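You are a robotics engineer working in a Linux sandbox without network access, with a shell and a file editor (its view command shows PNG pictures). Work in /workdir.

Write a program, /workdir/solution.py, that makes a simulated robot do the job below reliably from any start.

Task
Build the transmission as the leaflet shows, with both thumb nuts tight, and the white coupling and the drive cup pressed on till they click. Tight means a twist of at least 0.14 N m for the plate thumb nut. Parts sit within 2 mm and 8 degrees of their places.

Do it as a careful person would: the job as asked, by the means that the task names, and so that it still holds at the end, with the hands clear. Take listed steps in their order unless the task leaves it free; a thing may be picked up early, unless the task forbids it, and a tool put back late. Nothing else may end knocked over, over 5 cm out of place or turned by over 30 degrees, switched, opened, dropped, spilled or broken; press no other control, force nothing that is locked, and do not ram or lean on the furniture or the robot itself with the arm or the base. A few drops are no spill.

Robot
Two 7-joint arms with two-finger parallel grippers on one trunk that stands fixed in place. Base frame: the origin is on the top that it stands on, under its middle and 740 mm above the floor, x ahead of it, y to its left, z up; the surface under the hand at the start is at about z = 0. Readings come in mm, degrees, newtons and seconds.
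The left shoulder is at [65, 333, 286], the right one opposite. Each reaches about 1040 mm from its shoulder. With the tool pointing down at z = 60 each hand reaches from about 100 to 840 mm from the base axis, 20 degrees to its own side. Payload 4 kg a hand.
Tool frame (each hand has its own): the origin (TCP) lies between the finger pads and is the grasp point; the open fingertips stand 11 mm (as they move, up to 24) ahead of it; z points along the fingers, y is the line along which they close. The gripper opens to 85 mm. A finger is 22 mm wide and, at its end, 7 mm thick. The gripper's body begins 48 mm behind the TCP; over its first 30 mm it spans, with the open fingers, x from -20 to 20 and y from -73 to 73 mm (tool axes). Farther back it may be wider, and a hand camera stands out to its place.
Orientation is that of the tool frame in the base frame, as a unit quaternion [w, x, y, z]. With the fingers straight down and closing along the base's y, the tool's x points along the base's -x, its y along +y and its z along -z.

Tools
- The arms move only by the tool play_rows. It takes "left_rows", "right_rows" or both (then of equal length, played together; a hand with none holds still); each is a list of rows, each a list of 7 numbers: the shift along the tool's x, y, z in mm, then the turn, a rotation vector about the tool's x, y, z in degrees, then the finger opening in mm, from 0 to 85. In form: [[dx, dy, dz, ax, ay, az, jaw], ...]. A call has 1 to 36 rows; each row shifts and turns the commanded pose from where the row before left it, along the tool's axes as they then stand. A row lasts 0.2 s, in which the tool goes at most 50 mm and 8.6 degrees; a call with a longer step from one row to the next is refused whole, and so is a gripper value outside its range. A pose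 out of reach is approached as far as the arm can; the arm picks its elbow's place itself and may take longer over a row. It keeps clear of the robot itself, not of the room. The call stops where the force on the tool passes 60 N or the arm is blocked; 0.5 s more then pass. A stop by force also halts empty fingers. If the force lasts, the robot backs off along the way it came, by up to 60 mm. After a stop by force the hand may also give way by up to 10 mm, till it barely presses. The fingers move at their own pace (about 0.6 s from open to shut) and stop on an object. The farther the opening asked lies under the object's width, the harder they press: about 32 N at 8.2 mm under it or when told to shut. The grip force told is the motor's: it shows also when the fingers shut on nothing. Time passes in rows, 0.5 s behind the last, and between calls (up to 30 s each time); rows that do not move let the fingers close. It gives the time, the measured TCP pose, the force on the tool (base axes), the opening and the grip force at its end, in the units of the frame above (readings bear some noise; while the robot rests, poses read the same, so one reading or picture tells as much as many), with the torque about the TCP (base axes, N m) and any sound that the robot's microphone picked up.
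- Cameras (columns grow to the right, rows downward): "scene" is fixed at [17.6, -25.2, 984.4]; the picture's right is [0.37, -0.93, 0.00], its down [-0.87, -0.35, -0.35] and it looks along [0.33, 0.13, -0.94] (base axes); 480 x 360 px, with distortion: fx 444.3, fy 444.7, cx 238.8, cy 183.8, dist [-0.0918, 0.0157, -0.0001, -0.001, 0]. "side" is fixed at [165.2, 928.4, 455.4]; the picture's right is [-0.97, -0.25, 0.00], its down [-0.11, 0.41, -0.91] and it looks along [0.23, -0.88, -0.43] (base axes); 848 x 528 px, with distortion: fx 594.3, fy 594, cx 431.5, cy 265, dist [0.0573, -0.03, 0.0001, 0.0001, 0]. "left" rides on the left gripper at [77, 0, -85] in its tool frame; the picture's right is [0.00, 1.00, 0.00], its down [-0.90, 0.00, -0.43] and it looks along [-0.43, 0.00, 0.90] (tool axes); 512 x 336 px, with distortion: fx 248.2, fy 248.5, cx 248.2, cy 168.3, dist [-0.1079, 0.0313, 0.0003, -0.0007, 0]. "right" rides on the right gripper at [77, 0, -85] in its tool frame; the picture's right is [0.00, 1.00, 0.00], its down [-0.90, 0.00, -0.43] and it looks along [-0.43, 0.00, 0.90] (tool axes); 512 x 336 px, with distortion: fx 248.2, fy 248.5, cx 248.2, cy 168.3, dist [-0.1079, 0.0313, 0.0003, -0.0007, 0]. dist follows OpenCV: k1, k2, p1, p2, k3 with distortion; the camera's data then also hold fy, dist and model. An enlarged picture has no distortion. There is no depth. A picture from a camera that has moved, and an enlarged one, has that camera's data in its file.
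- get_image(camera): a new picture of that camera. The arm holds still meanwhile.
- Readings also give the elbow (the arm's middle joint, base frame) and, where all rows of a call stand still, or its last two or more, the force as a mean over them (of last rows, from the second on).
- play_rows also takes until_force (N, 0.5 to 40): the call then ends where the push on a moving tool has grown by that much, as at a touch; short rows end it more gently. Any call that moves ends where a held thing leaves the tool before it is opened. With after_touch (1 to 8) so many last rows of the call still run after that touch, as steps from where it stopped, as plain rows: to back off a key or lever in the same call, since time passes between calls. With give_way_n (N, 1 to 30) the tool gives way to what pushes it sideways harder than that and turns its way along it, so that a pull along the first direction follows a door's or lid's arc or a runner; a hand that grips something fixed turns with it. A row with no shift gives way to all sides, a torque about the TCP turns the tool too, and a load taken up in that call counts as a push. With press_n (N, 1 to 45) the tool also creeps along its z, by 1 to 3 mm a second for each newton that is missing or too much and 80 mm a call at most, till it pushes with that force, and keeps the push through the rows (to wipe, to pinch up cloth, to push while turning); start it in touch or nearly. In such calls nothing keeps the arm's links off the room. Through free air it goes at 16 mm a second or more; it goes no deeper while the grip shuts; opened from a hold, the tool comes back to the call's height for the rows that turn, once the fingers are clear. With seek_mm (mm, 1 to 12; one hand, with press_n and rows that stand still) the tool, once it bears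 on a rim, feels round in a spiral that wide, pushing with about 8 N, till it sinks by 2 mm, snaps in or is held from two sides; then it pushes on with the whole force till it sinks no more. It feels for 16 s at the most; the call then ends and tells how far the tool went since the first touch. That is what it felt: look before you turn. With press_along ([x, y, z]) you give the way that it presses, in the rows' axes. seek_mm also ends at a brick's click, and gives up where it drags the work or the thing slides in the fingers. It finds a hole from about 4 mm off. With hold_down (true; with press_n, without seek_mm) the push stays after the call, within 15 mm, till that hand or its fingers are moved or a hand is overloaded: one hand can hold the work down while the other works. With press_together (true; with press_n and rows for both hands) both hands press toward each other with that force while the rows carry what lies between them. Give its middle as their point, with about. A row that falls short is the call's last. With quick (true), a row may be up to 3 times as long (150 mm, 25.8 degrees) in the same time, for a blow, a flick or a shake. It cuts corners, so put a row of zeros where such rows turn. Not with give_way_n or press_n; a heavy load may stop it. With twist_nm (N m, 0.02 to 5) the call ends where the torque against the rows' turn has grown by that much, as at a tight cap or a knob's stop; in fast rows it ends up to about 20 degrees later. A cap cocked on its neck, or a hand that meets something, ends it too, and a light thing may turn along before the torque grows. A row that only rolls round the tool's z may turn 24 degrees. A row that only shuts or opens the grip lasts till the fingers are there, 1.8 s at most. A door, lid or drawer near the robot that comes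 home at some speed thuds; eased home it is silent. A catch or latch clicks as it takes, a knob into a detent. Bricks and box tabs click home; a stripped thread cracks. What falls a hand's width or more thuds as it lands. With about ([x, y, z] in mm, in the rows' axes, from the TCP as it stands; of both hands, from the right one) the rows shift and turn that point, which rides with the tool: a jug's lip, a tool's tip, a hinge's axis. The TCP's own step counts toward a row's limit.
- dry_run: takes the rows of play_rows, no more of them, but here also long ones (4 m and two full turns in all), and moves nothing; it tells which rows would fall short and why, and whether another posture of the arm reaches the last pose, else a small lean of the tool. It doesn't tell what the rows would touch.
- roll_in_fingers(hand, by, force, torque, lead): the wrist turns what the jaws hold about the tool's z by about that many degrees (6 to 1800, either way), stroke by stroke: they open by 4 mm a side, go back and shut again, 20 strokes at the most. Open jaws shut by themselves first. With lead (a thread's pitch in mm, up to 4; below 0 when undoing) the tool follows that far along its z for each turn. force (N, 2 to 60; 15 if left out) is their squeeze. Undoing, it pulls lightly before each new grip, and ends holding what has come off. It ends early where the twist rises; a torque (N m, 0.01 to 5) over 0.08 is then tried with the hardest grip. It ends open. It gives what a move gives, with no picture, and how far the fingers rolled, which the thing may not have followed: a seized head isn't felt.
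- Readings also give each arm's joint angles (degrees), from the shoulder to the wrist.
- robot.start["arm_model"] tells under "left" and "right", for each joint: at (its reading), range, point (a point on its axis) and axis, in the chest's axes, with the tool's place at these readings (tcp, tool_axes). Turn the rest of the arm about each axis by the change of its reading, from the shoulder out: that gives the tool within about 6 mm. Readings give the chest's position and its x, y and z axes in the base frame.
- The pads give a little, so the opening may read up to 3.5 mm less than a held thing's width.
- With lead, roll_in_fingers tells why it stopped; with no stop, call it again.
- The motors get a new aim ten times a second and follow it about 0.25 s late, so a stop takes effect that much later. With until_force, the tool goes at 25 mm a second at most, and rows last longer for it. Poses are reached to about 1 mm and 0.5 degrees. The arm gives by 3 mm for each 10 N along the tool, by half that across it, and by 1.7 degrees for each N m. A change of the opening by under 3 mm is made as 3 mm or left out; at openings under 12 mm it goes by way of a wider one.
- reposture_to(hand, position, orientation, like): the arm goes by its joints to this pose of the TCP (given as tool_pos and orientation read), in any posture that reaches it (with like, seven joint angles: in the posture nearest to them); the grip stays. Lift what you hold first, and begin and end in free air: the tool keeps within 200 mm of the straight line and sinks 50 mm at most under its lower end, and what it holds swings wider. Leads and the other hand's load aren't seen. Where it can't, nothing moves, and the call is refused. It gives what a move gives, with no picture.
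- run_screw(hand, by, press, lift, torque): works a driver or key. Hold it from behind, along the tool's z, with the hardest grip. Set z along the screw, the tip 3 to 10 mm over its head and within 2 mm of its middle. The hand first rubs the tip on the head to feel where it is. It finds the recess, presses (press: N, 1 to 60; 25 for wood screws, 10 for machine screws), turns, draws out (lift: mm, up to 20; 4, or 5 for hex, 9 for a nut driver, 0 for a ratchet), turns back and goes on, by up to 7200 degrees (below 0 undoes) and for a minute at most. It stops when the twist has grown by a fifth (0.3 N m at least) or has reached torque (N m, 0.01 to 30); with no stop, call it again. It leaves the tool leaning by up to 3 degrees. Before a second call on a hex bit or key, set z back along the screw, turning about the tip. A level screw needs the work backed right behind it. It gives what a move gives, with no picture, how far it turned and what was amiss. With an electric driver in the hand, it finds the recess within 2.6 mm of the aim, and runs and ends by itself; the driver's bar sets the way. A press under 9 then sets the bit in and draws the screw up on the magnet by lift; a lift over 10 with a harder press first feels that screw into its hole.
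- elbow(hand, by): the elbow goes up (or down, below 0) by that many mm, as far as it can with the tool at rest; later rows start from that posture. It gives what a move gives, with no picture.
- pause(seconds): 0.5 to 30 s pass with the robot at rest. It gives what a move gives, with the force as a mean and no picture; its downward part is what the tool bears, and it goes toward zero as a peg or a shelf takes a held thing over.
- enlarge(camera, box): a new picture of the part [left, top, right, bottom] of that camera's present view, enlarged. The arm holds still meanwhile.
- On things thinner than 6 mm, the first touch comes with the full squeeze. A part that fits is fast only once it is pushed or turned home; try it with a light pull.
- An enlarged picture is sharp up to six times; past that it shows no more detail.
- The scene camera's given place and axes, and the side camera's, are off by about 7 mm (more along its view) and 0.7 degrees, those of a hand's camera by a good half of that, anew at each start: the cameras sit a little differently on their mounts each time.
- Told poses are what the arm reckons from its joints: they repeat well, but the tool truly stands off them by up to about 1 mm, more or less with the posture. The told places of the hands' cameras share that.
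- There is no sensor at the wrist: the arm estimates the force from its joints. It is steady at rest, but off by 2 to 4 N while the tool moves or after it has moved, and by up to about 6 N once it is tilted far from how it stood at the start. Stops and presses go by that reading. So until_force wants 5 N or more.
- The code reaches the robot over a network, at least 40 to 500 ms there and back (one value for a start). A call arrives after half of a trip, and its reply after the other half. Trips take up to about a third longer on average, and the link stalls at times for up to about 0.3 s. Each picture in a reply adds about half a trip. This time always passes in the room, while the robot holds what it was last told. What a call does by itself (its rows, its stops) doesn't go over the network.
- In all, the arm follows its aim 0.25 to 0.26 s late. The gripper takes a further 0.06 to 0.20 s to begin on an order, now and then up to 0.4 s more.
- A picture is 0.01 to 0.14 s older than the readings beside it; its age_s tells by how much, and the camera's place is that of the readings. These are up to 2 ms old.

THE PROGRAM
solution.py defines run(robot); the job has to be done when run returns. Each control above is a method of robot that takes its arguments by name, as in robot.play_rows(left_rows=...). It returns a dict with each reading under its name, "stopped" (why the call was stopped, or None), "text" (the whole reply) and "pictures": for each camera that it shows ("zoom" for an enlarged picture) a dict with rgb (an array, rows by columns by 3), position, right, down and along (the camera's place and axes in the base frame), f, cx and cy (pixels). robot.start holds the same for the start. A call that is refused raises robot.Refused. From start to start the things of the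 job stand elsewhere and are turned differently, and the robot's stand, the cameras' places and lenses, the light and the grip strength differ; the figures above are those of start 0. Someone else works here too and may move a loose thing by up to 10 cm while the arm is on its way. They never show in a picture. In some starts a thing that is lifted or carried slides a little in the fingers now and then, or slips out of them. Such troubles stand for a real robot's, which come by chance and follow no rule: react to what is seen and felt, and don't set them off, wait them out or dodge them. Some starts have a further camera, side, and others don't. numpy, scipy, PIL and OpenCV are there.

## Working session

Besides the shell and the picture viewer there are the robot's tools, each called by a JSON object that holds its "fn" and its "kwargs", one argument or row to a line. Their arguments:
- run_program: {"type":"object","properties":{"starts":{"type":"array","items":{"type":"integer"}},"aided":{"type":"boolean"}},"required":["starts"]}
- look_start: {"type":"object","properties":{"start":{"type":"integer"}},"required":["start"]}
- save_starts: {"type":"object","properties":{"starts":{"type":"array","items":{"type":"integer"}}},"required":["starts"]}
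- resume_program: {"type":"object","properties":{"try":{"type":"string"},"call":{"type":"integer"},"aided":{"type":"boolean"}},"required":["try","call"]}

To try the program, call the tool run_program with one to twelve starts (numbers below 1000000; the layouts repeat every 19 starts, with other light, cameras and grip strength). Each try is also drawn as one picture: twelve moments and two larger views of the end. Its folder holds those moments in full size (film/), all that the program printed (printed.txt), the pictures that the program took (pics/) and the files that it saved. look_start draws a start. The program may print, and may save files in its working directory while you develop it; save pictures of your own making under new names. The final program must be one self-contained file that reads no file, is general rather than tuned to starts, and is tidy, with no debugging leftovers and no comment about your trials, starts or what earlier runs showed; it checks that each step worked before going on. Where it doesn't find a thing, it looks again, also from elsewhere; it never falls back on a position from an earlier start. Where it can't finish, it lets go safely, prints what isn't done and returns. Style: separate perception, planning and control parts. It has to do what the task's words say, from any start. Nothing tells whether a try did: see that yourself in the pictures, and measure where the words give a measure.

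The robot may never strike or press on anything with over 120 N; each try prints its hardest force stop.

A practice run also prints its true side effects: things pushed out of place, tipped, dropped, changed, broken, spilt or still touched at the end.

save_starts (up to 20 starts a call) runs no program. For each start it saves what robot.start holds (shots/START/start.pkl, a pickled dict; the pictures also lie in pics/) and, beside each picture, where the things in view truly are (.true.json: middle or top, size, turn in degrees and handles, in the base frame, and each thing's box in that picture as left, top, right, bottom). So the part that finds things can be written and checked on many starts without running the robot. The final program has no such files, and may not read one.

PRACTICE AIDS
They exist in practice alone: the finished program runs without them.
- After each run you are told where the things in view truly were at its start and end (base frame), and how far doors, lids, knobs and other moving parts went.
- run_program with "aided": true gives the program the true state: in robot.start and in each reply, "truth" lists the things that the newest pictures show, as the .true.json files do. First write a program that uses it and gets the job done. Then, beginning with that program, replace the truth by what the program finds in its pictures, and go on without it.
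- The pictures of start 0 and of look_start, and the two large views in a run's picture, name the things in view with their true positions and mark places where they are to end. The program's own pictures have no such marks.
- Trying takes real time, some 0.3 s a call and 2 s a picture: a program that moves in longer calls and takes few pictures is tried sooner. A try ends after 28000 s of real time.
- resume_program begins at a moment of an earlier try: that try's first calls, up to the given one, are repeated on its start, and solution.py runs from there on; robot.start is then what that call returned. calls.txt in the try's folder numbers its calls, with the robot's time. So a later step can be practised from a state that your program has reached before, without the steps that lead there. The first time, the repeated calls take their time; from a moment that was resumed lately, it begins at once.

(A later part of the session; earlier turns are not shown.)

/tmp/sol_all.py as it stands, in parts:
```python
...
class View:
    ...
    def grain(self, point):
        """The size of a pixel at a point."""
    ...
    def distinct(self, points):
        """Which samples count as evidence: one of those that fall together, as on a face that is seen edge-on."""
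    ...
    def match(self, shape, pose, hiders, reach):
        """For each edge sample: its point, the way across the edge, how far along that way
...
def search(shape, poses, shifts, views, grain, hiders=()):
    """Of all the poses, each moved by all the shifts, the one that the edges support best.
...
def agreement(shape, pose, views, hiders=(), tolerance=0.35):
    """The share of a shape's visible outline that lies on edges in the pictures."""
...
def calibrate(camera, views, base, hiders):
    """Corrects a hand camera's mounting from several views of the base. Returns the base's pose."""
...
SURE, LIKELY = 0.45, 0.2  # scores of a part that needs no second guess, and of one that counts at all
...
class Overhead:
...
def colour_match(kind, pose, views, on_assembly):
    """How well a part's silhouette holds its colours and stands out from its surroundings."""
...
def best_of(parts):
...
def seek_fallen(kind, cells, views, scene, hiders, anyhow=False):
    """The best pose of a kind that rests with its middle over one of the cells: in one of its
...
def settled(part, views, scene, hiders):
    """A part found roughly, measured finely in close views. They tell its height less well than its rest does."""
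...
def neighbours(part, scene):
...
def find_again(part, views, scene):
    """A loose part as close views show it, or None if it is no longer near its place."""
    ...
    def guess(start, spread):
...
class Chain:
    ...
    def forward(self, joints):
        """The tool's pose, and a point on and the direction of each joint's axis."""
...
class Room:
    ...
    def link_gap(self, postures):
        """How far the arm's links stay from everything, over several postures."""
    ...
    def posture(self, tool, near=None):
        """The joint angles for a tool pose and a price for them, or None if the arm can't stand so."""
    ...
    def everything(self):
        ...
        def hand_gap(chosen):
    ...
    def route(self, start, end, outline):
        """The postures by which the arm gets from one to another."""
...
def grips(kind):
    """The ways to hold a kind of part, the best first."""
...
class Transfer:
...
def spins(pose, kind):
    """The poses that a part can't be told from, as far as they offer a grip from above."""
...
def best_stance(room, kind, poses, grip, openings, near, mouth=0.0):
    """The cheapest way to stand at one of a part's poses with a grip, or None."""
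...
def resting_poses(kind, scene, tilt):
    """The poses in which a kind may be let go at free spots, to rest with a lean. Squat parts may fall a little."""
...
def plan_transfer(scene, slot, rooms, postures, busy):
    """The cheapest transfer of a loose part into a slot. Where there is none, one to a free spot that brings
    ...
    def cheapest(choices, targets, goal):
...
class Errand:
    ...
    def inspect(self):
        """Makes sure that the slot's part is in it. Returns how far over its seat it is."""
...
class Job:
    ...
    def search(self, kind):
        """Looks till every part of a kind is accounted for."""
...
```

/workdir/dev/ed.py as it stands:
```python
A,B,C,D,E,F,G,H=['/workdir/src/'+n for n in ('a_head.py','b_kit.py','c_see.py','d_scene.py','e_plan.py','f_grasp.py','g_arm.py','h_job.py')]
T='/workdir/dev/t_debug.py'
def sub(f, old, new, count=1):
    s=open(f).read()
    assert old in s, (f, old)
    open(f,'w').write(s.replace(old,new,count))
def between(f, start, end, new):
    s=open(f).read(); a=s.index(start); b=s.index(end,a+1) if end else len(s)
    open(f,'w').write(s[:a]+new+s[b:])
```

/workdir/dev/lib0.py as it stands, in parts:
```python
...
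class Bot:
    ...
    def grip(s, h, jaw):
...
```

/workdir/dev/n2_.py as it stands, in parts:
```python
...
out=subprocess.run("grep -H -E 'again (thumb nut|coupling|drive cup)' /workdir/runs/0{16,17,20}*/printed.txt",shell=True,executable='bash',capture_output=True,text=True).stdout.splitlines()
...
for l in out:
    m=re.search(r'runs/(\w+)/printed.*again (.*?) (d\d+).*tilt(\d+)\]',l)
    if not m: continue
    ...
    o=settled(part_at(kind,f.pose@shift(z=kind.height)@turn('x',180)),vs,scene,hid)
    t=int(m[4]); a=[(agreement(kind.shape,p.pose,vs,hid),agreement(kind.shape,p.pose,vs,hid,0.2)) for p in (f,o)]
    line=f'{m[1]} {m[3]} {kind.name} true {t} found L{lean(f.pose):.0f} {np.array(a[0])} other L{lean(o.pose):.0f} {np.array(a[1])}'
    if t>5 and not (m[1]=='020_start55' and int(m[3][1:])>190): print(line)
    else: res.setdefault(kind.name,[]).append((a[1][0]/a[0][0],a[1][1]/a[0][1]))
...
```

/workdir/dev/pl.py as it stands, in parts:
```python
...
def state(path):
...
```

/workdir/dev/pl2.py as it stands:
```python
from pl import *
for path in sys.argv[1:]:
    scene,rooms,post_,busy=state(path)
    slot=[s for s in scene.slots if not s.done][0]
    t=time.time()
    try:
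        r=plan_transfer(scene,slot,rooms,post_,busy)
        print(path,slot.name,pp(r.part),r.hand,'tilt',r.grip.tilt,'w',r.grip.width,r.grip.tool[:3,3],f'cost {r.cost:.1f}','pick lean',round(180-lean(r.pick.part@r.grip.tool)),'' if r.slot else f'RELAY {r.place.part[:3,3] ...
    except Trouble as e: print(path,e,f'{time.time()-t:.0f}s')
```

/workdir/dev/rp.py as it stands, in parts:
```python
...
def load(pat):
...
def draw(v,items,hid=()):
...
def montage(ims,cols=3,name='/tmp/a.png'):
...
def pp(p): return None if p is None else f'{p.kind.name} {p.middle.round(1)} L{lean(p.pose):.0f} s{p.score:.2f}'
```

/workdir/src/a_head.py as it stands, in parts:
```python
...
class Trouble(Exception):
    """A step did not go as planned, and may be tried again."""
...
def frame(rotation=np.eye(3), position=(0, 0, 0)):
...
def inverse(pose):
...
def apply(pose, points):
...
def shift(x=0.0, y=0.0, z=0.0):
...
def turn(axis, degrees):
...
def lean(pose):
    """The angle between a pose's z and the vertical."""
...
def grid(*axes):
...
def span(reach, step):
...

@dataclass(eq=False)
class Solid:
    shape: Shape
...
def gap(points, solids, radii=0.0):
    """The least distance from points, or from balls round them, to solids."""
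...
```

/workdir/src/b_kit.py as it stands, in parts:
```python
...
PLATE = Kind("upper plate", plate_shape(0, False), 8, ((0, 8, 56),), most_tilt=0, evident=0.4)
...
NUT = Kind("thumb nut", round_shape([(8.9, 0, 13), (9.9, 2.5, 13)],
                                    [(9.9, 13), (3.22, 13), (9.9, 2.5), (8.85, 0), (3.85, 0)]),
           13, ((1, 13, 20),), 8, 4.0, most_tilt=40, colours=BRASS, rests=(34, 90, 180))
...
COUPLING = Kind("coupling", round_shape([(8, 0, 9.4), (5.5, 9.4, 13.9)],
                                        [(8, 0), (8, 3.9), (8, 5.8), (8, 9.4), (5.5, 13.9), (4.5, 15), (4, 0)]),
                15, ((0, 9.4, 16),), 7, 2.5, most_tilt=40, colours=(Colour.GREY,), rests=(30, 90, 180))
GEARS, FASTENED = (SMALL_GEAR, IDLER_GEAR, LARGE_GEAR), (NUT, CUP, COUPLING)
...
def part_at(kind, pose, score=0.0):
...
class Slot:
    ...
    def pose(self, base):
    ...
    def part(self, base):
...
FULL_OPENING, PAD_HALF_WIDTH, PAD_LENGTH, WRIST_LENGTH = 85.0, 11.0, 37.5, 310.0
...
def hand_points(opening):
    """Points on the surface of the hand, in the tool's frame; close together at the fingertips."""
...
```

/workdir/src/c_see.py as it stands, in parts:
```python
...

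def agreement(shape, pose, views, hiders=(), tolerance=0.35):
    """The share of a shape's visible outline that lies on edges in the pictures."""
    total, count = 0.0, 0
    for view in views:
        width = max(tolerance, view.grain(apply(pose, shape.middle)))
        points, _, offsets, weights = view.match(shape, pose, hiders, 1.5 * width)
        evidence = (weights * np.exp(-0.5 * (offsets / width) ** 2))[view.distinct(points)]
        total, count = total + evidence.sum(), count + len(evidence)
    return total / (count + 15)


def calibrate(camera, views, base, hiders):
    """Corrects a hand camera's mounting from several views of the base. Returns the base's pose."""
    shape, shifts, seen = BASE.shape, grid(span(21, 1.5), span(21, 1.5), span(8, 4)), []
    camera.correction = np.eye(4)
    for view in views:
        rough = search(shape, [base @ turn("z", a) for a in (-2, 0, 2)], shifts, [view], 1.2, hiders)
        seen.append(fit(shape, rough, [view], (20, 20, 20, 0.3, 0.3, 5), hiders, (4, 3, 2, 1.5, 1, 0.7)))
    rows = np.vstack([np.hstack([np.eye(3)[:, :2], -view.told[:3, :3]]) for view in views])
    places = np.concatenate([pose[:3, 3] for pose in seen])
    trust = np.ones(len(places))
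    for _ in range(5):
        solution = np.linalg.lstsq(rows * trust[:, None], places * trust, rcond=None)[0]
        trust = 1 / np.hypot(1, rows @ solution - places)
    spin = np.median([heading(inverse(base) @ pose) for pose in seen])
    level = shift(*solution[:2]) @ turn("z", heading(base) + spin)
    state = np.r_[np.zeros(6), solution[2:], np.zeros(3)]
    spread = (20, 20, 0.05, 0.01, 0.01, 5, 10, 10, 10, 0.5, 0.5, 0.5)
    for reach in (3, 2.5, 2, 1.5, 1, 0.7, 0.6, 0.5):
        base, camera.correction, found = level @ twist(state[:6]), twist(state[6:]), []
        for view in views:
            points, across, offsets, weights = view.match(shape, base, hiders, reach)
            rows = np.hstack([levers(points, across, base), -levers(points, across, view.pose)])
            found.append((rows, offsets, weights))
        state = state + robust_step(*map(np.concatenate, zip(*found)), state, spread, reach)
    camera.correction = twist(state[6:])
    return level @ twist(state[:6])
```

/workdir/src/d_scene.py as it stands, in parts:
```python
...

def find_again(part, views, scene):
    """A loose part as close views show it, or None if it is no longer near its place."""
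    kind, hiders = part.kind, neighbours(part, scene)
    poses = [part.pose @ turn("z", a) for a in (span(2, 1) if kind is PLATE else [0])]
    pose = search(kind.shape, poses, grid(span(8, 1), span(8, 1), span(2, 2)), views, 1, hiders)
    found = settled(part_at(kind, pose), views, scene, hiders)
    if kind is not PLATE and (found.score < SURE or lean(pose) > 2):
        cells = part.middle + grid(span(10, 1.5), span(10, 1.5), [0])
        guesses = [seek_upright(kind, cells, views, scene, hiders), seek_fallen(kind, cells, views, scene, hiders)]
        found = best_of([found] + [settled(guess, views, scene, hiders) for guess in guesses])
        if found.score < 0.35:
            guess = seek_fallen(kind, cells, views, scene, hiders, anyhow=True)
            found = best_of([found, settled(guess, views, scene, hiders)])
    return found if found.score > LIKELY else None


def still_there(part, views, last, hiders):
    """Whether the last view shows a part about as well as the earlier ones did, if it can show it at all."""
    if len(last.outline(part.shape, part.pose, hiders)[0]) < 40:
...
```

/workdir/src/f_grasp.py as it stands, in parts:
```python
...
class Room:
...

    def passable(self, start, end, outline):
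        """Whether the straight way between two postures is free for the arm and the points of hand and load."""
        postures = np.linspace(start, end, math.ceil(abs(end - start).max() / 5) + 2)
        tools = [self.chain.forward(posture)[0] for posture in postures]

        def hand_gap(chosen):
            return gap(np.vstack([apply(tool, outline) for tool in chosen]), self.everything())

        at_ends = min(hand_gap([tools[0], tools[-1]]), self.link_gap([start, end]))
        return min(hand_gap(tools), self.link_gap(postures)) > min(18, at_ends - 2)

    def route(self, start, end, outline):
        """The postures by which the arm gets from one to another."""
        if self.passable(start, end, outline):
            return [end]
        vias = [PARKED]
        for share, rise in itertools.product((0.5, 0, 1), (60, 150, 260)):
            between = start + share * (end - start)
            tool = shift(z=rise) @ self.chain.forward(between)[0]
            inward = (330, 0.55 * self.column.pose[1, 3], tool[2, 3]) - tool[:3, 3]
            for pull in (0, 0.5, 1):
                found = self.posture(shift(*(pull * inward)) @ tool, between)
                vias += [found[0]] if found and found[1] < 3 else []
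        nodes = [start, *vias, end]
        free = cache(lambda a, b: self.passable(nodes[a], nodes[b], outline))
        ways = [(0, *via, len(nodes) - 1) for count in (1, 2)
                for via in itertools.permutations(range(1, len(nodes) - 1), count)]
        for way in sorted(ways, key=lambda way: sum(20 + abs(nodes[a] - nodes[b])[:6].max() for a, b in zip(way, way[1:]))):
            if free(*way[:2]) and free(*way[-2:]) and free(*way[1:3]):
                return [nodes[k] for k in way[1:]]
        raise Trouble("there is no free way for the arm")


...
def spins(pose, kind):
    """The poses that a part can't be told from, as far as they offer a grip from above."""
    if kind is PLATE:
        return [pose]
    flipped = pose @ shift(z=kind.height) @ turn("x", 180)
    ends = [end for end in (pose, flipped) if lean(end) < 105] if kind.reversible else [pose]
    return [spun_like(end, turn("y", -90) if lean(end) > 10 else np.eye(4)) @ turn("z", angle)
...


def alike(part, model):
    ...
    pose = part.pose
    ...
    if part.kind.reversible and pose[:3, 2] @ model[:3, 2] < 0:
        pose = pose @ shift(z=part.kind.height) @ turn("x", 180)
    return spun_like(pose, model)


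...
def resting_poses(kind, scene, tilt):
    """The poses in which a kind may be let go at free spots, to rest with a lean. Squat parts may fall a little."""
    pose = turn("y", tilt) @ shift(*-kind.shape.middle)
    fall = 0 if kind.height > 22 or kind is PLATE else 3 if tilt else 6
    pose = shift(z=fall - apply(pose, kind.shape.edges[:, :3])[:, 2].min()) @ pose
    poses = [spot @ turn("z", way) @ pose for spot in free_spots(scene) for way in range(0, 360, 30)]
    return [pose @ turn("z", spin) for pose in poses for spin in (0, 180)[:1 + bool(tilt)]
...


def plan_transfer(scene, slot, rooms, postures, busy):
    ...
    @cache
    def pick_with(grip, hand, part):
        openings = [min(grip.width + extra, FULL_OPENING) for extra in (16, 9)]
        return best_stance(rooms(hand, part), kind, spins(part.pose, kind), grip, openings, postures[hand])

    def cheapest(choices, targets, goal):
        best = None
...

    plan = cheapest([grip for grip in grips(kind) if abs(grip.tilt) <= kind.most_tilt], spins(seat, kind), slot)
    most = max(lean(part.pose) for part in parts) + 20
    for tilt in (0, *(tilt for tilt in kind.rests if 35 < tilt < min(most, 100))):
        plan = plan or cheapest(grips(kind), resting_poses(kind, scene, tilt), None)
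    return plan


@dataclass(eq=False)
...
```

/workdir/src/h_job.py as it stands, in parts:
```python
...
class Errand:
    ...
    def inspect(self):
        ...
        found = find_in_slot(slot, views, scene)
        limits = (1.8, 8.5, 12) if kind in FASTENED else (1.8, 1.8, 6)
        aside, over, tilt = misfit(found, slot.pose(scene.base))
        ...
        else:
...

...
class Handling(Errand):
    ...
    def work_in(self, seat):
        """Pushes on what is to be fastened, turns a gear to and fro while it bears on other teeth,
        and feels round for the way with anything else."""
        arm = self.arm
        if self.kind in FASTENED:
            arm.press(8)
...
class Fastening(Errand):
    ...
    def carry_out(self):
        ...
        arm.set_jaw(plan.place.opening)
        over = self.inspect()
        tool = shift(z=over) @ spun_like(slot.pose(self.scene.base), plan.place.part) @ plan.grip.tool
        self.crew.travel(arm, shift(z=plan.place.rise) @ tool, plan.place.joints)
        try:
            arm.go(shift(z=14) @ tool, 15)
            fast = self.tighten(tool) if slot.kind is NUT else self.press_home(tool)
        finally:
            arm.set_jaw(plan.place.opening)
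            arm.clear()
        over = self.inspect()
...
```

```bash
cd /workdir/dev; python3 - <<'E'
from ed import *
sub(D,'''            found = best_of([found, settled(guess, views, scene, hiders)])
    return found if found.score > LIKELY else None
''','''            found = best_of([found, settled(guess, views, scene, hiders)])
    if kind in FASTENED:
        ends = found, settled(part_at(kind, end_for_end(found.pose, kind)), views, scene, hiders)
        found = max(ends, key=lambda end: agreement(kind.shape, end.pose, views, hiders, 0.2))
    return found if found.score > LIKELY else None
''')
sub(B,'''@dataclass(eq=False)
class Slot:''','''def end_for_end(pose, kind):
    return pose @ shift(z=kind.height) @ turn("x", 180)


@dataclass(eq=False)
class Slot:''')
sub(F,'''    flipped = pose @ shift(z=kind.height) @ turn("x", 180)
    ends = [end for end in (pose, flipped) if lean(end) < 105] if kind.reversible else [pose]''','''    ends = [end for end in (pose, end_for_end(pose, kind)) if lean(end) < 105] if kind.reversible else [pose]''')
sub(F,'''        pose = pose @ shift(z=part.kind.height) @ turn("x", 180)''','''        pose = end_for_end(pose, part.kind)''')
E
cat > n3_.py <<'E'
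from rp import *
ims=[]
for t in ('d179','d180'):
    vs,(part,scene)=load('020_start57/'+t)
    kind=part.kind; part=[p for p in scene.loose if p.kind is kind and np.allclose(p.pose,part.pose)][0]
    hid=neighbours(part,scene); f=find_again(part,vs,scene); print(pp(part),pp(f),part.pose[:3,2],f.pose[:3,2])
    ims+=[draw(v,[(kind.shape,part.pose,(255,0,255)),(kind.shape,f.pose,(0,255,0))]) for v in vs]
montage(ims,2)
E
python3 n3_.py; grep -E "d179|d180|d181" ../runs/020_start57/printed.txt | cut -c1-200
```

```text
coupling [300. -80.  15.] L90 s0.00 coupling [296.2 -77.6  14.9] L98 s0.41 [ 0.87 -0.5   0.  ] [-0.91  0.39 -0.15]
coupling [296.2 -77.6  14.9] L98 s0.00 coupling [298.7 -78.9  15.2] L90 s0.61 [-0.91  0.39 -0.15] [ 0.87 -0.49  0.01]
[851 t1763]   again coupling d179 0.5s [302.54 -80.28  15.95] lean 98.3 hd -26.4 moved [-3.8   2.41 -0.06] s0.41 truth[motor coupling d[-3.8   3.41 -0.06] tilt90]
[857 t1781]   again coupling d180 0.5s [292.69 -75.52  15.11] lean 89.6 hd -28.3 moved [ 2.53 -1.35  0.21] s0.61 truth[motor coupling d[-1.27  2.06  0.15] tilt90]
[863 t1792]   again coupling d181 0.5s [302.77 -80.34  15.99] lean 99.1 hd -18.1 moved [-2.25  1.36 -0.25] s0.41 truth[motor coupling d[-3.52  3.42 -0.1 ] tilt90]
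```

View /tmp/a.png

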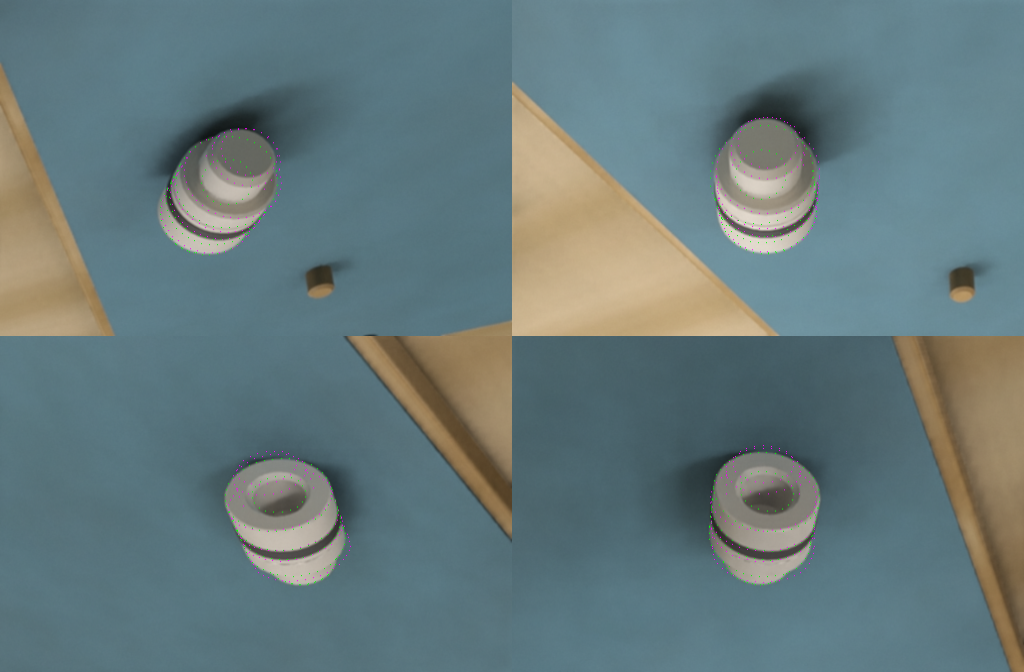

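```bash
cd /workdir/dev; cat > n3_.py <<'E'
from rp import *
vs,(part,scene)=load('020_start57/d179')
kind=part.kind; part=[p for p in scene.loose if p.kind is kind and np.allclose(p.pose,part.pose)][0]
hid=neighbours(part,scene)
def show(n,p): print(n,pp(p),p.pose[:3,2],f'agr {agreement(kind.shape,p.pose,vs,hid):.2f} col {colour_match(kind,p.pose,vs,False):.2f}')
pose = search(kind.shape, [part.pose], grid(span(8, 1), span(8, 1), span(2, 2)), vs, 1, hid)
show('search',part_at(kind,pose)); show('settled',settled(part_at(kind,pose),vs,scene,hid))
t=shift(298.7,-78.9,15.2)@frame(part.pose[:3,:3])@shift(*-kind.shape.middle)
p=settled(part_at(kind,t),vs,scene,hid); show('true',p)
cells = part.middle + grid(span(10, 1.5), span(10, 1.5), [0])
g=seek_fallen(kind, cells, vs, scene, hid); show('fallen',g); show('s',settled(g,vs,scene,hid))
montage([cv2.resize(draw(v,[(kind.shape,pose,(255,0,255)),(kind.shape,p.pose,(0,255,0))])[80:280,120:420],(750,500)) for v in vs],2)
E
python3 n3_.py
```

```text
search coupling [298. -78.  15.] L90 s0.00 [ 0.87 -0.5   0.  ] agr 0.36 col 0.81
settled coupling [299.8 -79.4  15.6] L78 s0.40 [ 0.87 -0.44  0.21] agr 0.46 col 0.91
true coupling [299.8 -79.4  14.9] L90 s0.66 [ 0.87 -0.49 -0.  ] agr 0.83 col 0.94
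fallen coupling [295.6 -77.4  14.6] L97 s0.40 [-0.92  0.39 -0.11] agr 0.52 col 0.91
s coupling [296.2 -77.6  14.9] L98 s0.41 [-0.91  0.39 -0.15] agr 0.51 col 0.91
```

View /tmp/a.png

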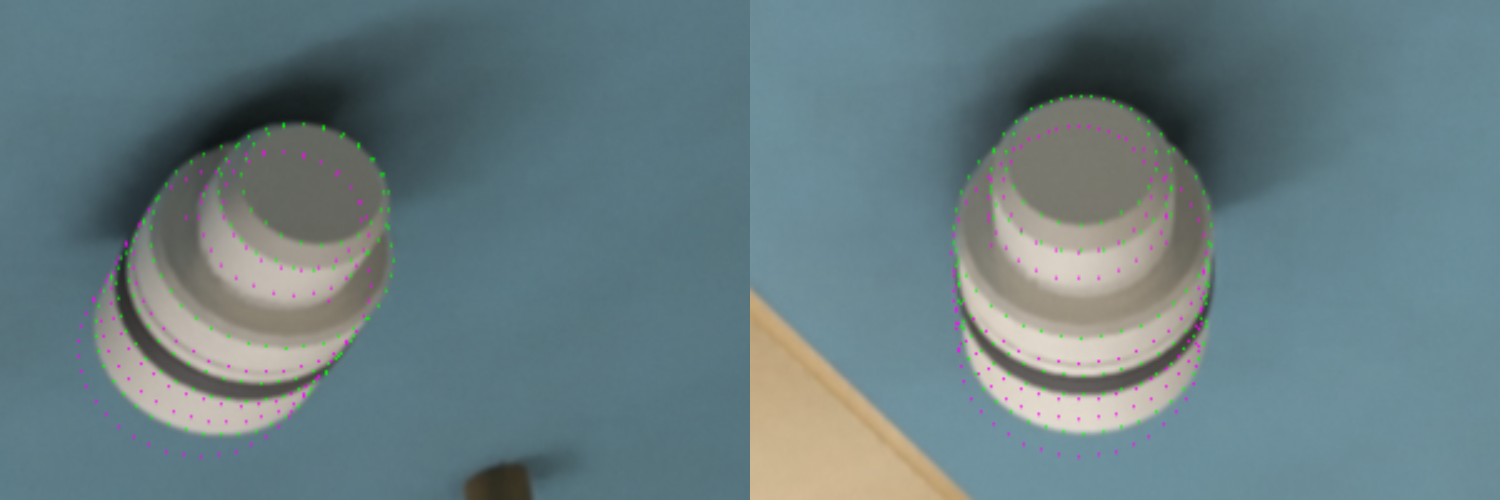

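```bash
cd /workdir/dev; python3 - <<'E'
from ed import *
sub(D,'''    if kind in FASTENED:
        ends = found, settled(part_at(kind, end_for_end(found.pose, kind)), views, scene, hiders)
        found = max(ends, key=lambda end: agreement(kind.shape, end.pose, views, hiders, 0.2))
    return found if found.score > LIKELY else None
''','''    if kind in FASTENED:
        found = right_way_round(found, part.pose, views, scene, hiders)
    return found if found.score > LIKELY else None
''')
sub(D,'''def find_again(part''','''def right_way_round(part, expected, views, scene, hiders):
    """A squat part, whose ends look much alike, with the end up that its fine edges bear out."""
    kind, guesses = part.kind, [part]
    for start in (expected, part.pose, end_for_end(part.pose, kind)):
        pose = search(kind.shape, [start], grid(span(6, 0.5), span(6, 0.5), span(1, 1)), views, 0.4, hiders)
        guesses.append(settled(part_at(kind, pose), views, scene, hiders))
    return max(guesses, key=lambda guess: agreement(kind.shape, guess.pose, views, hiders, 0.2))


def find_again(part''')
E
export OMP_NUM_THREADS=1 OPENBLAS_NUM_THREADS=1; time python3 n2_.py | grep -v -E "020_start5[56]|017|016_start11" | cut -c1-70
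```

```text
016_start1 d120 thumb nut true 90 found L91 [0.63 0.51] other L89 [0.4
020_start57 d170 coupling true 90 found L89 [0.71 0.55] other L89 [0.3
020_start57 d171 coupling true 90 found L90 [0.79 0.68] other L87 [0.4
020_start57 d175 coupling true 90 found L90 [0.8  0.76] other L89 [0.4
020_start57 d179 coupling true 90 found L90 [0.83 0.77] other L95 [0.5
020_start57 d180 coupling true 90 found L90 [0.73 0.63] other L86 [0.4
020_start57 d181 coupling true 90 found L90 [0.82 0.75] other L95 [0.5
020_start57 d182 coupling true 90 found L89 [0.73 0.62] other L86 [0.4
020_start57 d183 coupling true 90 found L90 [0.83 0.76] other L94 [0.5
020_start57 d184 coupling true 90 found L90 [0.73 0.63] other L86 [0.4
020_start57 d185 coupling true 90 found L90 [0.84 0.81] other L95 [0.5
020_start57 d186 coupling true 90 found L89 [0.72 0.59] other L86 [0.4
020_start57 d187 coupling true 90 found L90 [0.84 0.8 ] other L96 [0.5
020_start57 d197 coupling true 7 found L173 [0.67 0.59] other L6 [0.4 
020_start63 d154 coupling true 6 found L173 [0.69 0.6 ] other L8 [0.39
020_start63 d179 coupling true 90 found L90 [0.75 0.63] other L89 [0.4
020_start63 d180 coupling true 90 found L90 [0.82 0.74] other L94 [0.5
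020_start63 d184 coupling true 90 found L90 [0.8  0.71] other L95 [0.5
020_start64 d132 thumb nut true 180 found L178 [0.68 0.55] other L4 [0
thumb nut 59 other/found ratio max [0.81 0.8 ] median [0.71 0.65]
coupling 36 other/found ratio max [0.95 0.89] median [0.67 0.55]
real	1m0.641s
user	1m0.490s
sys	0m0.201s
```

```bash
cd /workdir/dev; python3 - <<'E'
from ed import *
between(C,'def agreement(','def calibrate(','''def on_edges(shape, pose, views, hiders, tolerance):
    """For each sample of a shape's visible outline, how well it lies on an edge in the pictures."""
    found = [np.zeros(0)]
    for view in views:
        width = max(tolerance, view.grain(apply(pose, shape.middle)))
        points, _, offsets, weights = view.match(shape, pose, hiders, 1.5 * width)
        found.append((weights * np.exp(-0.5 * (offsets / width) ** 2))[view.distinct(points)])
    return np.concatenate(found)


def agreement(shape, pose, views, hiders=(), tolerance=0.35):
    """The share of a shape's visible outline that lies on edges in the pictures."""
    evidence = on_edges(shape, pose, views, hiders, tolerance)
    return evidence.sum() / (len(evidence) + 15)


''')
sub(D,'''    return max(guesses, key=lambda guess: agreement(kind.shape, guess.pose, views, hiders, 0.2))''',
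'''    return max(guesses, key=lambda guess: (on_edges(kind.shape, guess.pose, views, hiders, 0.25) - 0.3).sum())''')
sub('/workdir/dev/n2_.py',"a=[(agreement(kind.shape,p.pose,vs,hid),agreement(kind.shape,p.pose,vs,hid,0.2)) for p in (f,o)]",
"""o=settled(part_at(kind,search(kind.shape,[end_for_end(f.pose,kind)],grid(span(6,.5),span(6,.5),span(1,1)),vs,.4,hid)),vs,scene,hid); a=[(agreement(kind.shape,p.pose,vs,hid),(on_edges(kind.shape,p.pose,vs,hid,0.25)-.3).sum()) for p in (f,o)]""")
sub('/workdir/dev/n2_.py',"if t>5 and not","if (t>5 or lean(f.pose)>9) and not")
E
export OMP_NUM_THREADS=1 OPENBLAS_NUM_THREADS=1; time python3 n2_.py | grep -v -E "020_start55 d1[78]|020_start57 d1[78]" | cut -c1-110
```

```text
016_start1 d120 thumb nut true 90 found L91 [ 0.64 70.43] other L89 [ 0.48 28.66]
016_start11 d126 thumb nut true 34 found L34 [ 0.6  62.05] other L145 [0.38 1.49]
016_start11 d137 thumb nut true 34 found L34 [ 0.59 41.48] other L145 [ 0.41 11.65]
017_start42 d138 thumb nut true 26 found L26 [ 0.67 74.44] other L155 [ 0.46 33.68]
017_start42 d139 thumb nut true 26 found L25 [ 0.7  65.56] other L156 [ 0.44 18.9 ]
017_start49 d112 thumb nut true 34 found L35 [ 0.64 84.89] other L148 [0.39 7.2 ]
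017_start49 d123 thumb nut true 34 found L34 [ 0.58 37.26] other L146 [0.38 5.6 ]
020_start56 d175 coupling true 180 found L179 [  0.8  134.74] other L1 [ 0.5  48.14]
020_start56 d176 coupling true 180 found L179 [ 0.69 54.98] other L1 [0.4  5.77]
020_start56 d180 coupling true 90 found L91 [ 0.63 76.32] other L89 [ 0.51 42.91]
020_start56 d184 coupling true 96 found L97 [ 0.63 78.14] other L80 [ 0.54 42.  ]
020_start57 d197 coupling true 7 found L8 [ 0.71 82.46] other L173 [ 0.67 79.25]
020_start63 d154 coupling true 6 found L173 [ 0.69 82.04] other L6 [ 0.65 74.74]
020_start63 d179 coupling true 90 found L90 [  0.75 126.37] other L91 [ 0.58 68.48]
020_start63 d180 coupling true 90 found L90 [  0.82 115.84] other L91 [ 0.63 63.92]
020_start63 d184 coupling true 90 found L90 [  0.79 122.13] other L90 [ 0.61 69.09]
020_start64 d132 thumb nut true 180 found L178 [ 0.68 84.05] other L1 [ 0.54 32.53]
thumb nut 59 other/found ratio max [0.82 0.66] median [0.71 0.29]
coupling 36 other/found ratio max [1.03 0.97] median [0.9  0.61]
real	1m5.713s
user	1m5.465s
sys	0m0.335s
```

```bash
cd /workdir/dev; python3 - <<'E'
from ed import *
sub(D,'''    return max(guesses, key=lambda guess: (on_edges(kind.shape, guess.pose, views, hiders, 0.25) - 0.3).sum())''',
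'''    proofs = [(on_edges(kind.shape, guess.pose, views, hiders, 0.25) - 0.3).sum() for guess in guesses]
    return guesses[np.argmax(np.where([lean(guess.pose) > 120 for guess in guesses], 0.7, 1) * proofs)]''')
sub('/workdir/dev/n2_.py',r"(d\d+).*tilt(\d+)\]',l)",r"(d\d+)',l); tt=re.search(r'tilt(\d+)\]',l)")
sub('/workdir/dev/n2_.py',"t=int(m[4])","t=int(tt[1]) if tt else 0")
E
export OMP_NUM_THREADS=1 OPENBLAS_NUM_THREADS=1; time python3 n2_.py | grep -v -E "020_start55 d1[78]|020_start57 d1[78]|true [1-9][0-9]* found L[1-9][0-9]" | cut -c1-110
```

```text
020_start57 d197 coupling true 7 found L8 [ 0.71 82.46] other L173 [ 0.67 79.25]
020_start63 d154 coupling true 6 found L6 [ 0.69 81.72] other L173 [ 0.69 82.55]
thumb nut 59 other/found ratio max [0.82 0.66] median [0.71 0.29]
drive cup 23 other/found ratio max [0.93 0.77] median [0.86 0.66]
coupling 36 other/found ratio max [1.03 0.97] median [0.9  0.61]
real	1m11.635s
user	1m11.380s
sys	0m0.299s
```

```bash
cd /workdir; sed -n 252,262p runs/020_start56/printed.txt | cut -c1-220; grep -E "^(82[5-9]|83[0-9]|84[0-2]) " runs/020_start56/log.txt | cut -c1-200
```

```text
[813 t1543]   hand d179 0.1s foot [ 3.53 -0.22 20.67] change [-0.03  0.06 -0.05] [-0.   -0.15 -0.  ] s0.71
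[817 t1552] PLAN coupling 6.2s left from [ 260. -140.   15.] lean 90 tilt 60 w 16 open 32 cost 12.5 RELAY
[823 t1566]   again coupling d180 0.4s [ 253.91 -137.35   14.88] lean 90.6 hd -0.2 moved [ 0.85  2.4  -0.2 ] s0.51 truth[motor coupling d[-1.15  1.4  -0.2 ] tilt90]
[826 t1569]   there True [ 253.6  -137.71   15.84] 0.58/0.62 d181
[831 t1575]   hand d182 0.1s foot [-4.63 -0.12 26.01] change [-0.07 -0.12 -0.71] [0.05 2.51 0.16] s0.70
[833 t1582] REFUSED reposture_to was refused: it found no way there; nothing moved
[834 t1584]   .. reposture_to   stopped (left hand): the force on the tool passed its limit at 62 N (the readings are from
[838 t1591]   hand d183 0.1s foot [-4.52 -0.14 26.05] change [ 0.11 -0.02  0.03] [0.05 0.33 0.16] s0.69
coupling: the left arm was stopped: stopped (left hand): the force on the tool passed its limit at 62 N (the readings are from after the stop); the commanded pose is now the measured one
[842 t1598] PLAN coupling 5.2s left from [ 260.52 -137.94   15.18] lean 95 tilt 60 w 16 open 32 cost 12.3 RELAY
[847 t1608]   again coupling d184 0.5s [ 254.09 -136.81   16.07] lean 96.8 hd -2.1 moved [0.45 0.74 0.08] s0.53 truth[motor coupling d[-0.02  1.8   0.25] tilt96]
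825 t1569.3 play_rows left [38.73  0.09 65.49  0.03  0.03  0.03] 32.0 {} -> [ 270.9 -139.3   52.1] F[1.3 0.3 1.8] M[-0.12  0.01  0.27] w32.1 {}
827 t1571.1 play_rows left [10.17  0.27 13.96 -0.04 -4.07 -0.07] 32.0 {'until_force': 6.0} -> [ 272.6 -139.4   35.2] F[ 0.1 -0.3  4.5] M[-0.01 -0.47  0.18] w32.1 {}
828 t1572.2 play_rows left [0. 0. 0. 0. 0. 0.] 7.0 {} -> [ 272.6 -139.5   35.1] F[-0.1  0.1  4.2] M[-0.04 -0.47  0.15] w15.9 {}
829 t1573.6 play_rows left [-6.84  0.   -9.86  0.    0.   -0.  ] 7.0 {} -> [ 272.7 -139.3   47.8] F[ 0.3 -0.3  0.2] M[-0.05 -0.02 -0.15] w15.9 {}
830 t1575.4 play_rows left [-46.11   0.03 -66.6   -0.     0.    -0.  ] 7.0 {} -> [ 272.1 -139.2  129.6] F[ 0.  -0.2  0.9] M[-0.17 -0.2   0.05] w15.9 {}
832 t1581.5 reposture_to left   {} -> [303.9 -21.2  71.6] F[ -1.1 -22.9  25.4] M[ 0.54 -0.03 -0.11] w15.7 {}
834 t1583.5 reposture_to left   {} -> [303.5 -21.8  69.1] F[-0.4 -2.4  5.1] M[ 0.12  0.1  -0.06] w15.7 {'stopped': 'stopped (left hand): the force on the tool passed its limit at 62 N (the readings ar
835 t1584.3 play_rows left [0. 0. 0. 0. 0. 0.] 7.0 {} -> [303.6 -21.8  69. ] F[-0.4 -2.2  6.9] M[ 0.13  0.09 -0.05] w15.7 {'stops so far': '1, the hardest at 62 N'}
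836 t1585.8 play_rows left [ 18.48  12.81 -57.13  -0.     0.    -0.  ] 7.0 {} -> [303.8 -21.3 130.2] F[ 1.4 -0.4  2.6] M[ 0.15  0.25 -0.06] w15.7 {'stops so far': '1, the hardest at 62 N'}
837 t1590.6 reposture_to left   {} -> [ 273.  -139.8  126.6] F[0.2 0.1 2.1] M[-0.13 -0.19 -0.04] w15.7 {'stops so far': '1, the hardest at 62 N'}
839 t1592.3 play_rows left [45.49 -0.18 59.62  0.07 -0.39 -0.23] 7.0 {} -> [ 273.5 -139.1   51.1] F[0.5 0.4 2.9] M[-0.06 -0.14  0.4 ] w15.7 {'stops so far': '1, the hardest at 62 N'}
840 t1595.3 play_rows left [15.62  0.17 20.56  0.02 -0.03 -0.  ] 7.0 {'until_force': 6.0} -> [ 272.7 -139.2   33.5] F[ 1.7 -0.1  4.8] M[-0.07 -0.03  0.41] w15.7 {'stopped': "stopped in row 12 (left ha
841 t1596.4 play_rows left [0. 0. 0. 0. 0. 0.] 32.0 {} -> [ 272.7 -139.2   33.4] F[ 1.8 -0.2  3.8] M[-0.06 -0.02  0.39] w32.1 {'stops so far': '1, the hardest at 62 N'}
842 t1598.2 play_rows left [-54.4   -0.1  -71.02  -0.    -0.     0.  ] 32.0 {} -> [ 272.9 -138.8  123.8] F[1.3 0.8 1.9] M[-0.08  0.    0.09] w32.1 {'stops so far': '1, the hardest at 62 N'}
```

```bash
cd /workdir; grep -E "^ *(832|833|834)\b" runs/020_start56/calls.txt | cut -c1-330; cd dev; cat > t3_.py <<'E'
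from pl import *
scene,rooms,post_,busy=state('020_start56/state0817')
slot=[s for s in scene.slots if not s.done][0]
p=plan_transfer(scene,slot,rooms,post_,busy); scene.loose.remove(p.part)
room=rooms(p.hand); out=np.vstack([hand_points(16)[::4],apply(inverse(p.grip.tool),COUPLING.shape.edges[::5,:3])])
print(p.pick.joints,p.place.joints,p.place.part[:3,3])
for q in room.route(p.pick.joints,p.place.joints,out):
    T=room.chain.forward(q)[0]; print(q,T[:3,3],gap(apply(T,out),room.everything()))
E
python3 t3_.py
```

```text
832 1581.5 s reposture_to
833 1583.5 s reposture_to
834 1584.3 s play_rows
[ 52.08  50.18  -0.    70.06 -23.59  80.17 -43.76] [ 78.51  43.57   0.   137.3  -18.36 -60.83  -0.31] [ 260. -200.   13.]
[ 65.29  39.88   0.   102.49 -11.51  17.55 -31.75] [ 279.71 -195.48   70.15] 31.887266907668383
[ 78.51  43.57   0.   137.3  -18.36 -60.83  -0.31] [ 249.49 -181.8   121.52] 60.0
```

```bash
cd /workdir/dev; python3 - <<'E'
from ed import *
sub(F,'''                found = self.posture(shift(*(pull * inward)) @ tool, between)
                vias += [found[0]] if found and found[1] < 3 else []
        nodes = [start, *vias, end]
''','''                found = self.posture(shift(*(pull * inward)) @ tool, between)
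                vias += [found[0]] if found and found[1] < 3 else []
        nodes = [start, *(via for via in vias if self.hand_gap([via], outline) > 20), end]
''')
between(F,'''    def passable(''','''    def route(''','''    def hand_gap(self, postures, outline):
        """How far the points of hand and load stay from everything, over several postures."""
        tools = [self.chain.forward(posture)[0] for posture in postures]
        return gap(np.vstack([apply(tool, outline) for tool in tools]), self.everything())

    def passable(self, start, end, outline):
        """Whether the straight way between two postures is free for arm, hand and load."""
        postures = np.linspace(start, end, math.ceil(abs(end - start).max() / 5) + 2)
        at_ends = min(self.hand_gap([start, end], outline), self.link_gap([start, end]))
        return min(self.hand_gap(postures, outline), self.link_gap(postures)) > min(18, at_ends - 2)

''')
sub(F,'''    @cache
    def pick_with(grip, hand, part):
        openings = [min(grip.width + extra, FULL_OPENING) for extra in (16, 9)]
        return best_stance(rooms(hand, part), kind, spins(part.pose, kind), grip, openings, postures[hand])
''','''    def pick_at(pose, grip, hand, part):
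        openings = [min(grip.width + extra, FULL_OPENING) for extra in (16, 9)]
        return best_stance(rooms(hand, part), kind, spins(pose, kind), grip, openings, postures[hand])

    @cache
    def pick_with(grip, hand, part):
        return pick_at(part.pose, grip, hand, part)

    def leads_on(pose):
        return any(pick_at(pose, grip, hand, parts[0]) for grip in righting_grips(kind) for hand in postures)
''')
sub(F,'''    plan = cheapest([grip for grip in grips(kind) if abs(grip.tilt) <= kind.most_tilt], spins(seat, kind), slot)
    most = max(lean(part.pose) for part in parts) + 20
    for tilt in (0, *(tilt for tilt in kind.rests if 35 < tilt < min(most, 100))):
        plan = plan or cheapest(grips(kind), resting_poses(kind, scene, tilt), None)
    return plan
''','''    plan = cheapest([grip for grip in grips(kind) if abs(grip.tilt) <= kind.most_tilt], spins(seat, kind), slot)
    plan = plan or cheapest(grips(kind), resting_poses(kind, scene, 0), None)
    for tilt in kind.rests:
        if not plan and 35 < tilt < min(100, max(lean(part.pose) for part in parts) + 20):
            plan = cheapest(grips(kind), list(filter(leads_on, resting_poses(kind, scene, tilt))), None)
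    return plan
''')
sub(F,'''@dataclass(eq=False)
class Stance:''','''@cache
def righting_grips(kind):
    """The grips with which a kind can be stood on the table."""
    return [grip for grip in grips(kind)
            if abs(grip.tilt) <= 60 and apply(grip.tool, hand_points(grip.width + 8))[:, 2].min() > 1 - fall(kind, 0)]


@dataclass(eq=False)
class Stance:''')
sub(F,'''    """The poses in which a kind may be let go at free spots, to rest with a lean. Squat parts may fall a little."""
    pose = turn("y", tilt) @ shift(*-kind.shape.middle)
    fall = 0 if kind.height > 22 or kind is PLATE else 3 if tilt else 6
    pose = shift(z=fall - apply(pose, kind.shape.edges[:, :3])[:, 2].min()) @ pose
''','''    """The poses in which a kind may be let go at free spots, to rest with a lean."""
    pose = turn("y", tilt) @ shift(*-kind.shape.middle)
    pose = shift(z=fall(kind, tilt) - apply(pose, kind.shape.edges[:, :3])[:, 2].min()) @ pose
''')
sub(F,'''@cache
def righting_grips''','''def fall(kind, tilt):
    """How far over the table a kind may be let go with a lean. Only squat parts may fall a little."""
    return 0 if kind.height > 22 or kind is PLATE else 3 if tilt else 6


@cache
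def righting_grips''')
sub(H,'''        """Pushes on what is to be fastened, turns a gear to and fro while it bears on other teeth,
        and feels round for the way with anything else."""
        arm = self.arm
        if self.kind in FASTENED:''','''        """Pushes a nut onto its stud, turns a gear to and fro while it bears on other teeth,
        and feels round for the way with anything else."""
        arm = self.arm
        if self.kind is NUT:''')
E
export OMP_NUM_THREADS=1 OPENBLAS_NUM_THREADS=1; python3 pl2.py 020_start55/state0959 020_start55/state0978 020_start55/state0883 020_start56/state0817; python3 t3_.py
```

```text
020_start55/state0959 coupling coupling [240.   0.   8.] L90 s0.00 right tilt 90 w 16 [18.76  0.   13.4 ] cost 8.4 pick lean 0 RELAY [216.53  53.98  11.  ] L90 80s
020_start55/state0978 coupling coupling [220.  60.   8.] L90 s0.00 right tilt 75 w 16 [22.79  0.    8.72] cost 8.8 pick lean 15 RELAY [233.05   0.    11.  ] L90 79s
020_start55/state0883 coupling coupling [220.  80.   8.] L90 s0.00 right tilt 60 w 16 [23.01  0.   11.07] cost 8.0 pick lean 30 RELAY [173.98 -43.48  11.  ] L90 79s
020_start56/state0817 coupling coupling [ 260. -140.   15.] L90 s0.00 left tilt 60 w 16 [21.01  0.   16.63] cost 12.4 pick lean 30 RELAY [ 260. -200.   13.] L0 5s
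[ 52.08  50.18  -0.    70.06 -23.59  80.17 -43.76] [ 78.51  43.57   0.   137.3  -18.36 -60.83  -0.31] [ 260. -200.   13.]
[ 65.29  39.88   0.   102.49 -11.51  17.55 -31.75] [ 279.71 -195.48   70.15] 31.887266907668383
[ 78.51  43.57   0.   137.3  -18.36 -60.83  -0.31] [ 249.49 -181.8   121.52] 60.0
```

```bash
cd /workdir/dev; python3 - <<'E'
from ed import *
sub(H,'''        limits = (1.8, 8.5, 12) if kind in FASTENED else (1.8, 1.8, 6)''','''        limits = (2.8, 8.5, 12) if kind in FASTENED else (1.8, 1.8, 6)''')
sub(H,'''        over = self.inspect()
        if not (over < 1.8 and fast or over < 0.9 and slot.kind is not NUT):
            raise Trouble(f"the {slot.kind.name} is not fast yet")
        slot.done = True
''','''        over = self.inspect()
        if slot.kind is NUT and over < 0.9 and not fast:
            slot.filled = False
            self.scene.loose.append(part_at(NUT, end_for_end(slot.pose(self.scene.base), NUT)))
            raise Trouble("the thumb nut turns freely, as it does when it is upside down")
        if over > (2.2 if fast else 0.9):
            raise Trouble(f"the {slot.kind.name} is not fast yet")
        slot.done = True
''')
E
cd ..; grep -n -E "large gear|over d" runs/020_start53/printed.txt | cut -c1-230 | sed -n '2,24p'; grep -n "large gear" runs/020_start53/printed.txt | tail -3 | cut -c1-250
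```

```text
12:[106 t245]   over d008 31.1s 12 views; missing [] new bearing [360.  33.  28.] L6 s0.46 T;
65:[261 t551] PLAN large gear 3.2s right from [159.5  240.17  28.04] lean 0 tilt -5 w 7.5 open 23.5 cost 3.3 
66:[268 t572]   again large gear d050 3.4s None
67:large gear: the large gear is no longer where it was
68:[287 t599]   over d051 30.6s 12 views; missing [] new large gear [158. 283.  25.] L36 s0.32 T;
69:[287 t599] PLAN large gear 7.8s right from [157.83 283.04  24.69] lean 36 tilt -10 w 7.5 open 23.5 cost 3.0 
70:[293 t646]   again large gear d052 2.7s [157.84 299.     2.4 ] lean 36.6 hd -87.1 moved [ 0.76 -0.73  0.18] s0.29 truth[large gear d[ 1.59 -0.69  0.87] tilt37]
72:[300 t661] FORCED DROP large gear [158.12 281.87  75.93]
73:large gear: forced drop
75:[321 t694]   over d055 56.4s 12 views; missing ['large gear'] new 
77:[364 t779]   over d057 124.4s 32 views; missing [] new large gear [154. 261.  25.] L39 s0.20 T;
78:[364 t779] PLAN large gear 2.9s left from [154.4  261.23  24.88] lean 39 tilt -5 w 7.5 open 23.5 cost 2.6 
79:[369 t820]   again large gear d058 1.8s None
80:large gear: the large gear is no longer where it was
82:[387 t849]   over d060 51.3s 12 views; missing ['large gear'] new 
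84:[430 t938]   over d062 137.1s 32 views; missing ['large gear'] new 
85:[447 t1002]   over d063 21.1s 12 views; missing ['large gear'] new 
86:[463 t1055]   over d064 20.6s 12 views; missing ['large gear'] new 
88:[479 t1106]   over d066 42.8s 12 views; missing ['large gear'] new 
89:[495 t1166]   over d067 25.4s 12 views; missing ['large gear'] new 
90:[513 t1224]   over d068 11.1s 12 views; missing ['large gear'] new 
91:[531 t1278]   over d069 19.6s 12 views; missing ['large gear'] new 
92:[547 t1328]   over d070 37.3s 12 views; missing ['large gear'] new 
335:Giving up: the large gear can't be fitted
336:Not done: large gear, sleeve at the motor end, sleeve at the axle end, upper plate, upper motor bearing, upper idler bearing, upper axle bearing, thumb nut at the motor end, thumb nut at the axle end, drive cup, coupling
338:TROUBLES 17 ['90:lower motor bearing:forced drop', '269:large gear:the large gear is no longer where it was', '304:large gear:forced drop', '370:large gear:the large gear is no longer where it was', '650:large gear:no large gear is in sight', '91
```

```bash
cd /workdir; python3 dev/show.py 3 runs/020_start53/d050 runs/020_start53/d052 runs/020_start53/d058; grep -i "large gear" runs/020_start53/printed.txt | tail -1 | cut -c1-100; ls runs/020_start53 | head -30 | tr '\n' ' '
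```

```text
TROUBLES 17 ['90:lower motor bearing:forced drop', '269:large gear:the large gear is no longer where
calls.txt d001_cal.jpg d002_cal.jpg d003_over.pkl d004_again.jpg d004_again.pkl d005_there.jpg d005_there.pkl d006_hand.jpg d006_hand.pkl d007_base.jpg d007_base.pkl d008_over.pkl d009_again.jpg d009_again.pkl d010_again.jpg d010_again.pkl d011_there.jpg d011_there.pkl d012_hand.jpg d012_hand.pkl d013_base.jpg d013_base.pkl d014_hand.jpg d014_hand.pkl d015_seat.jpg d015_seat.pkl d016_base.jpg d016_base.pkl d017_slot.jpg 
```

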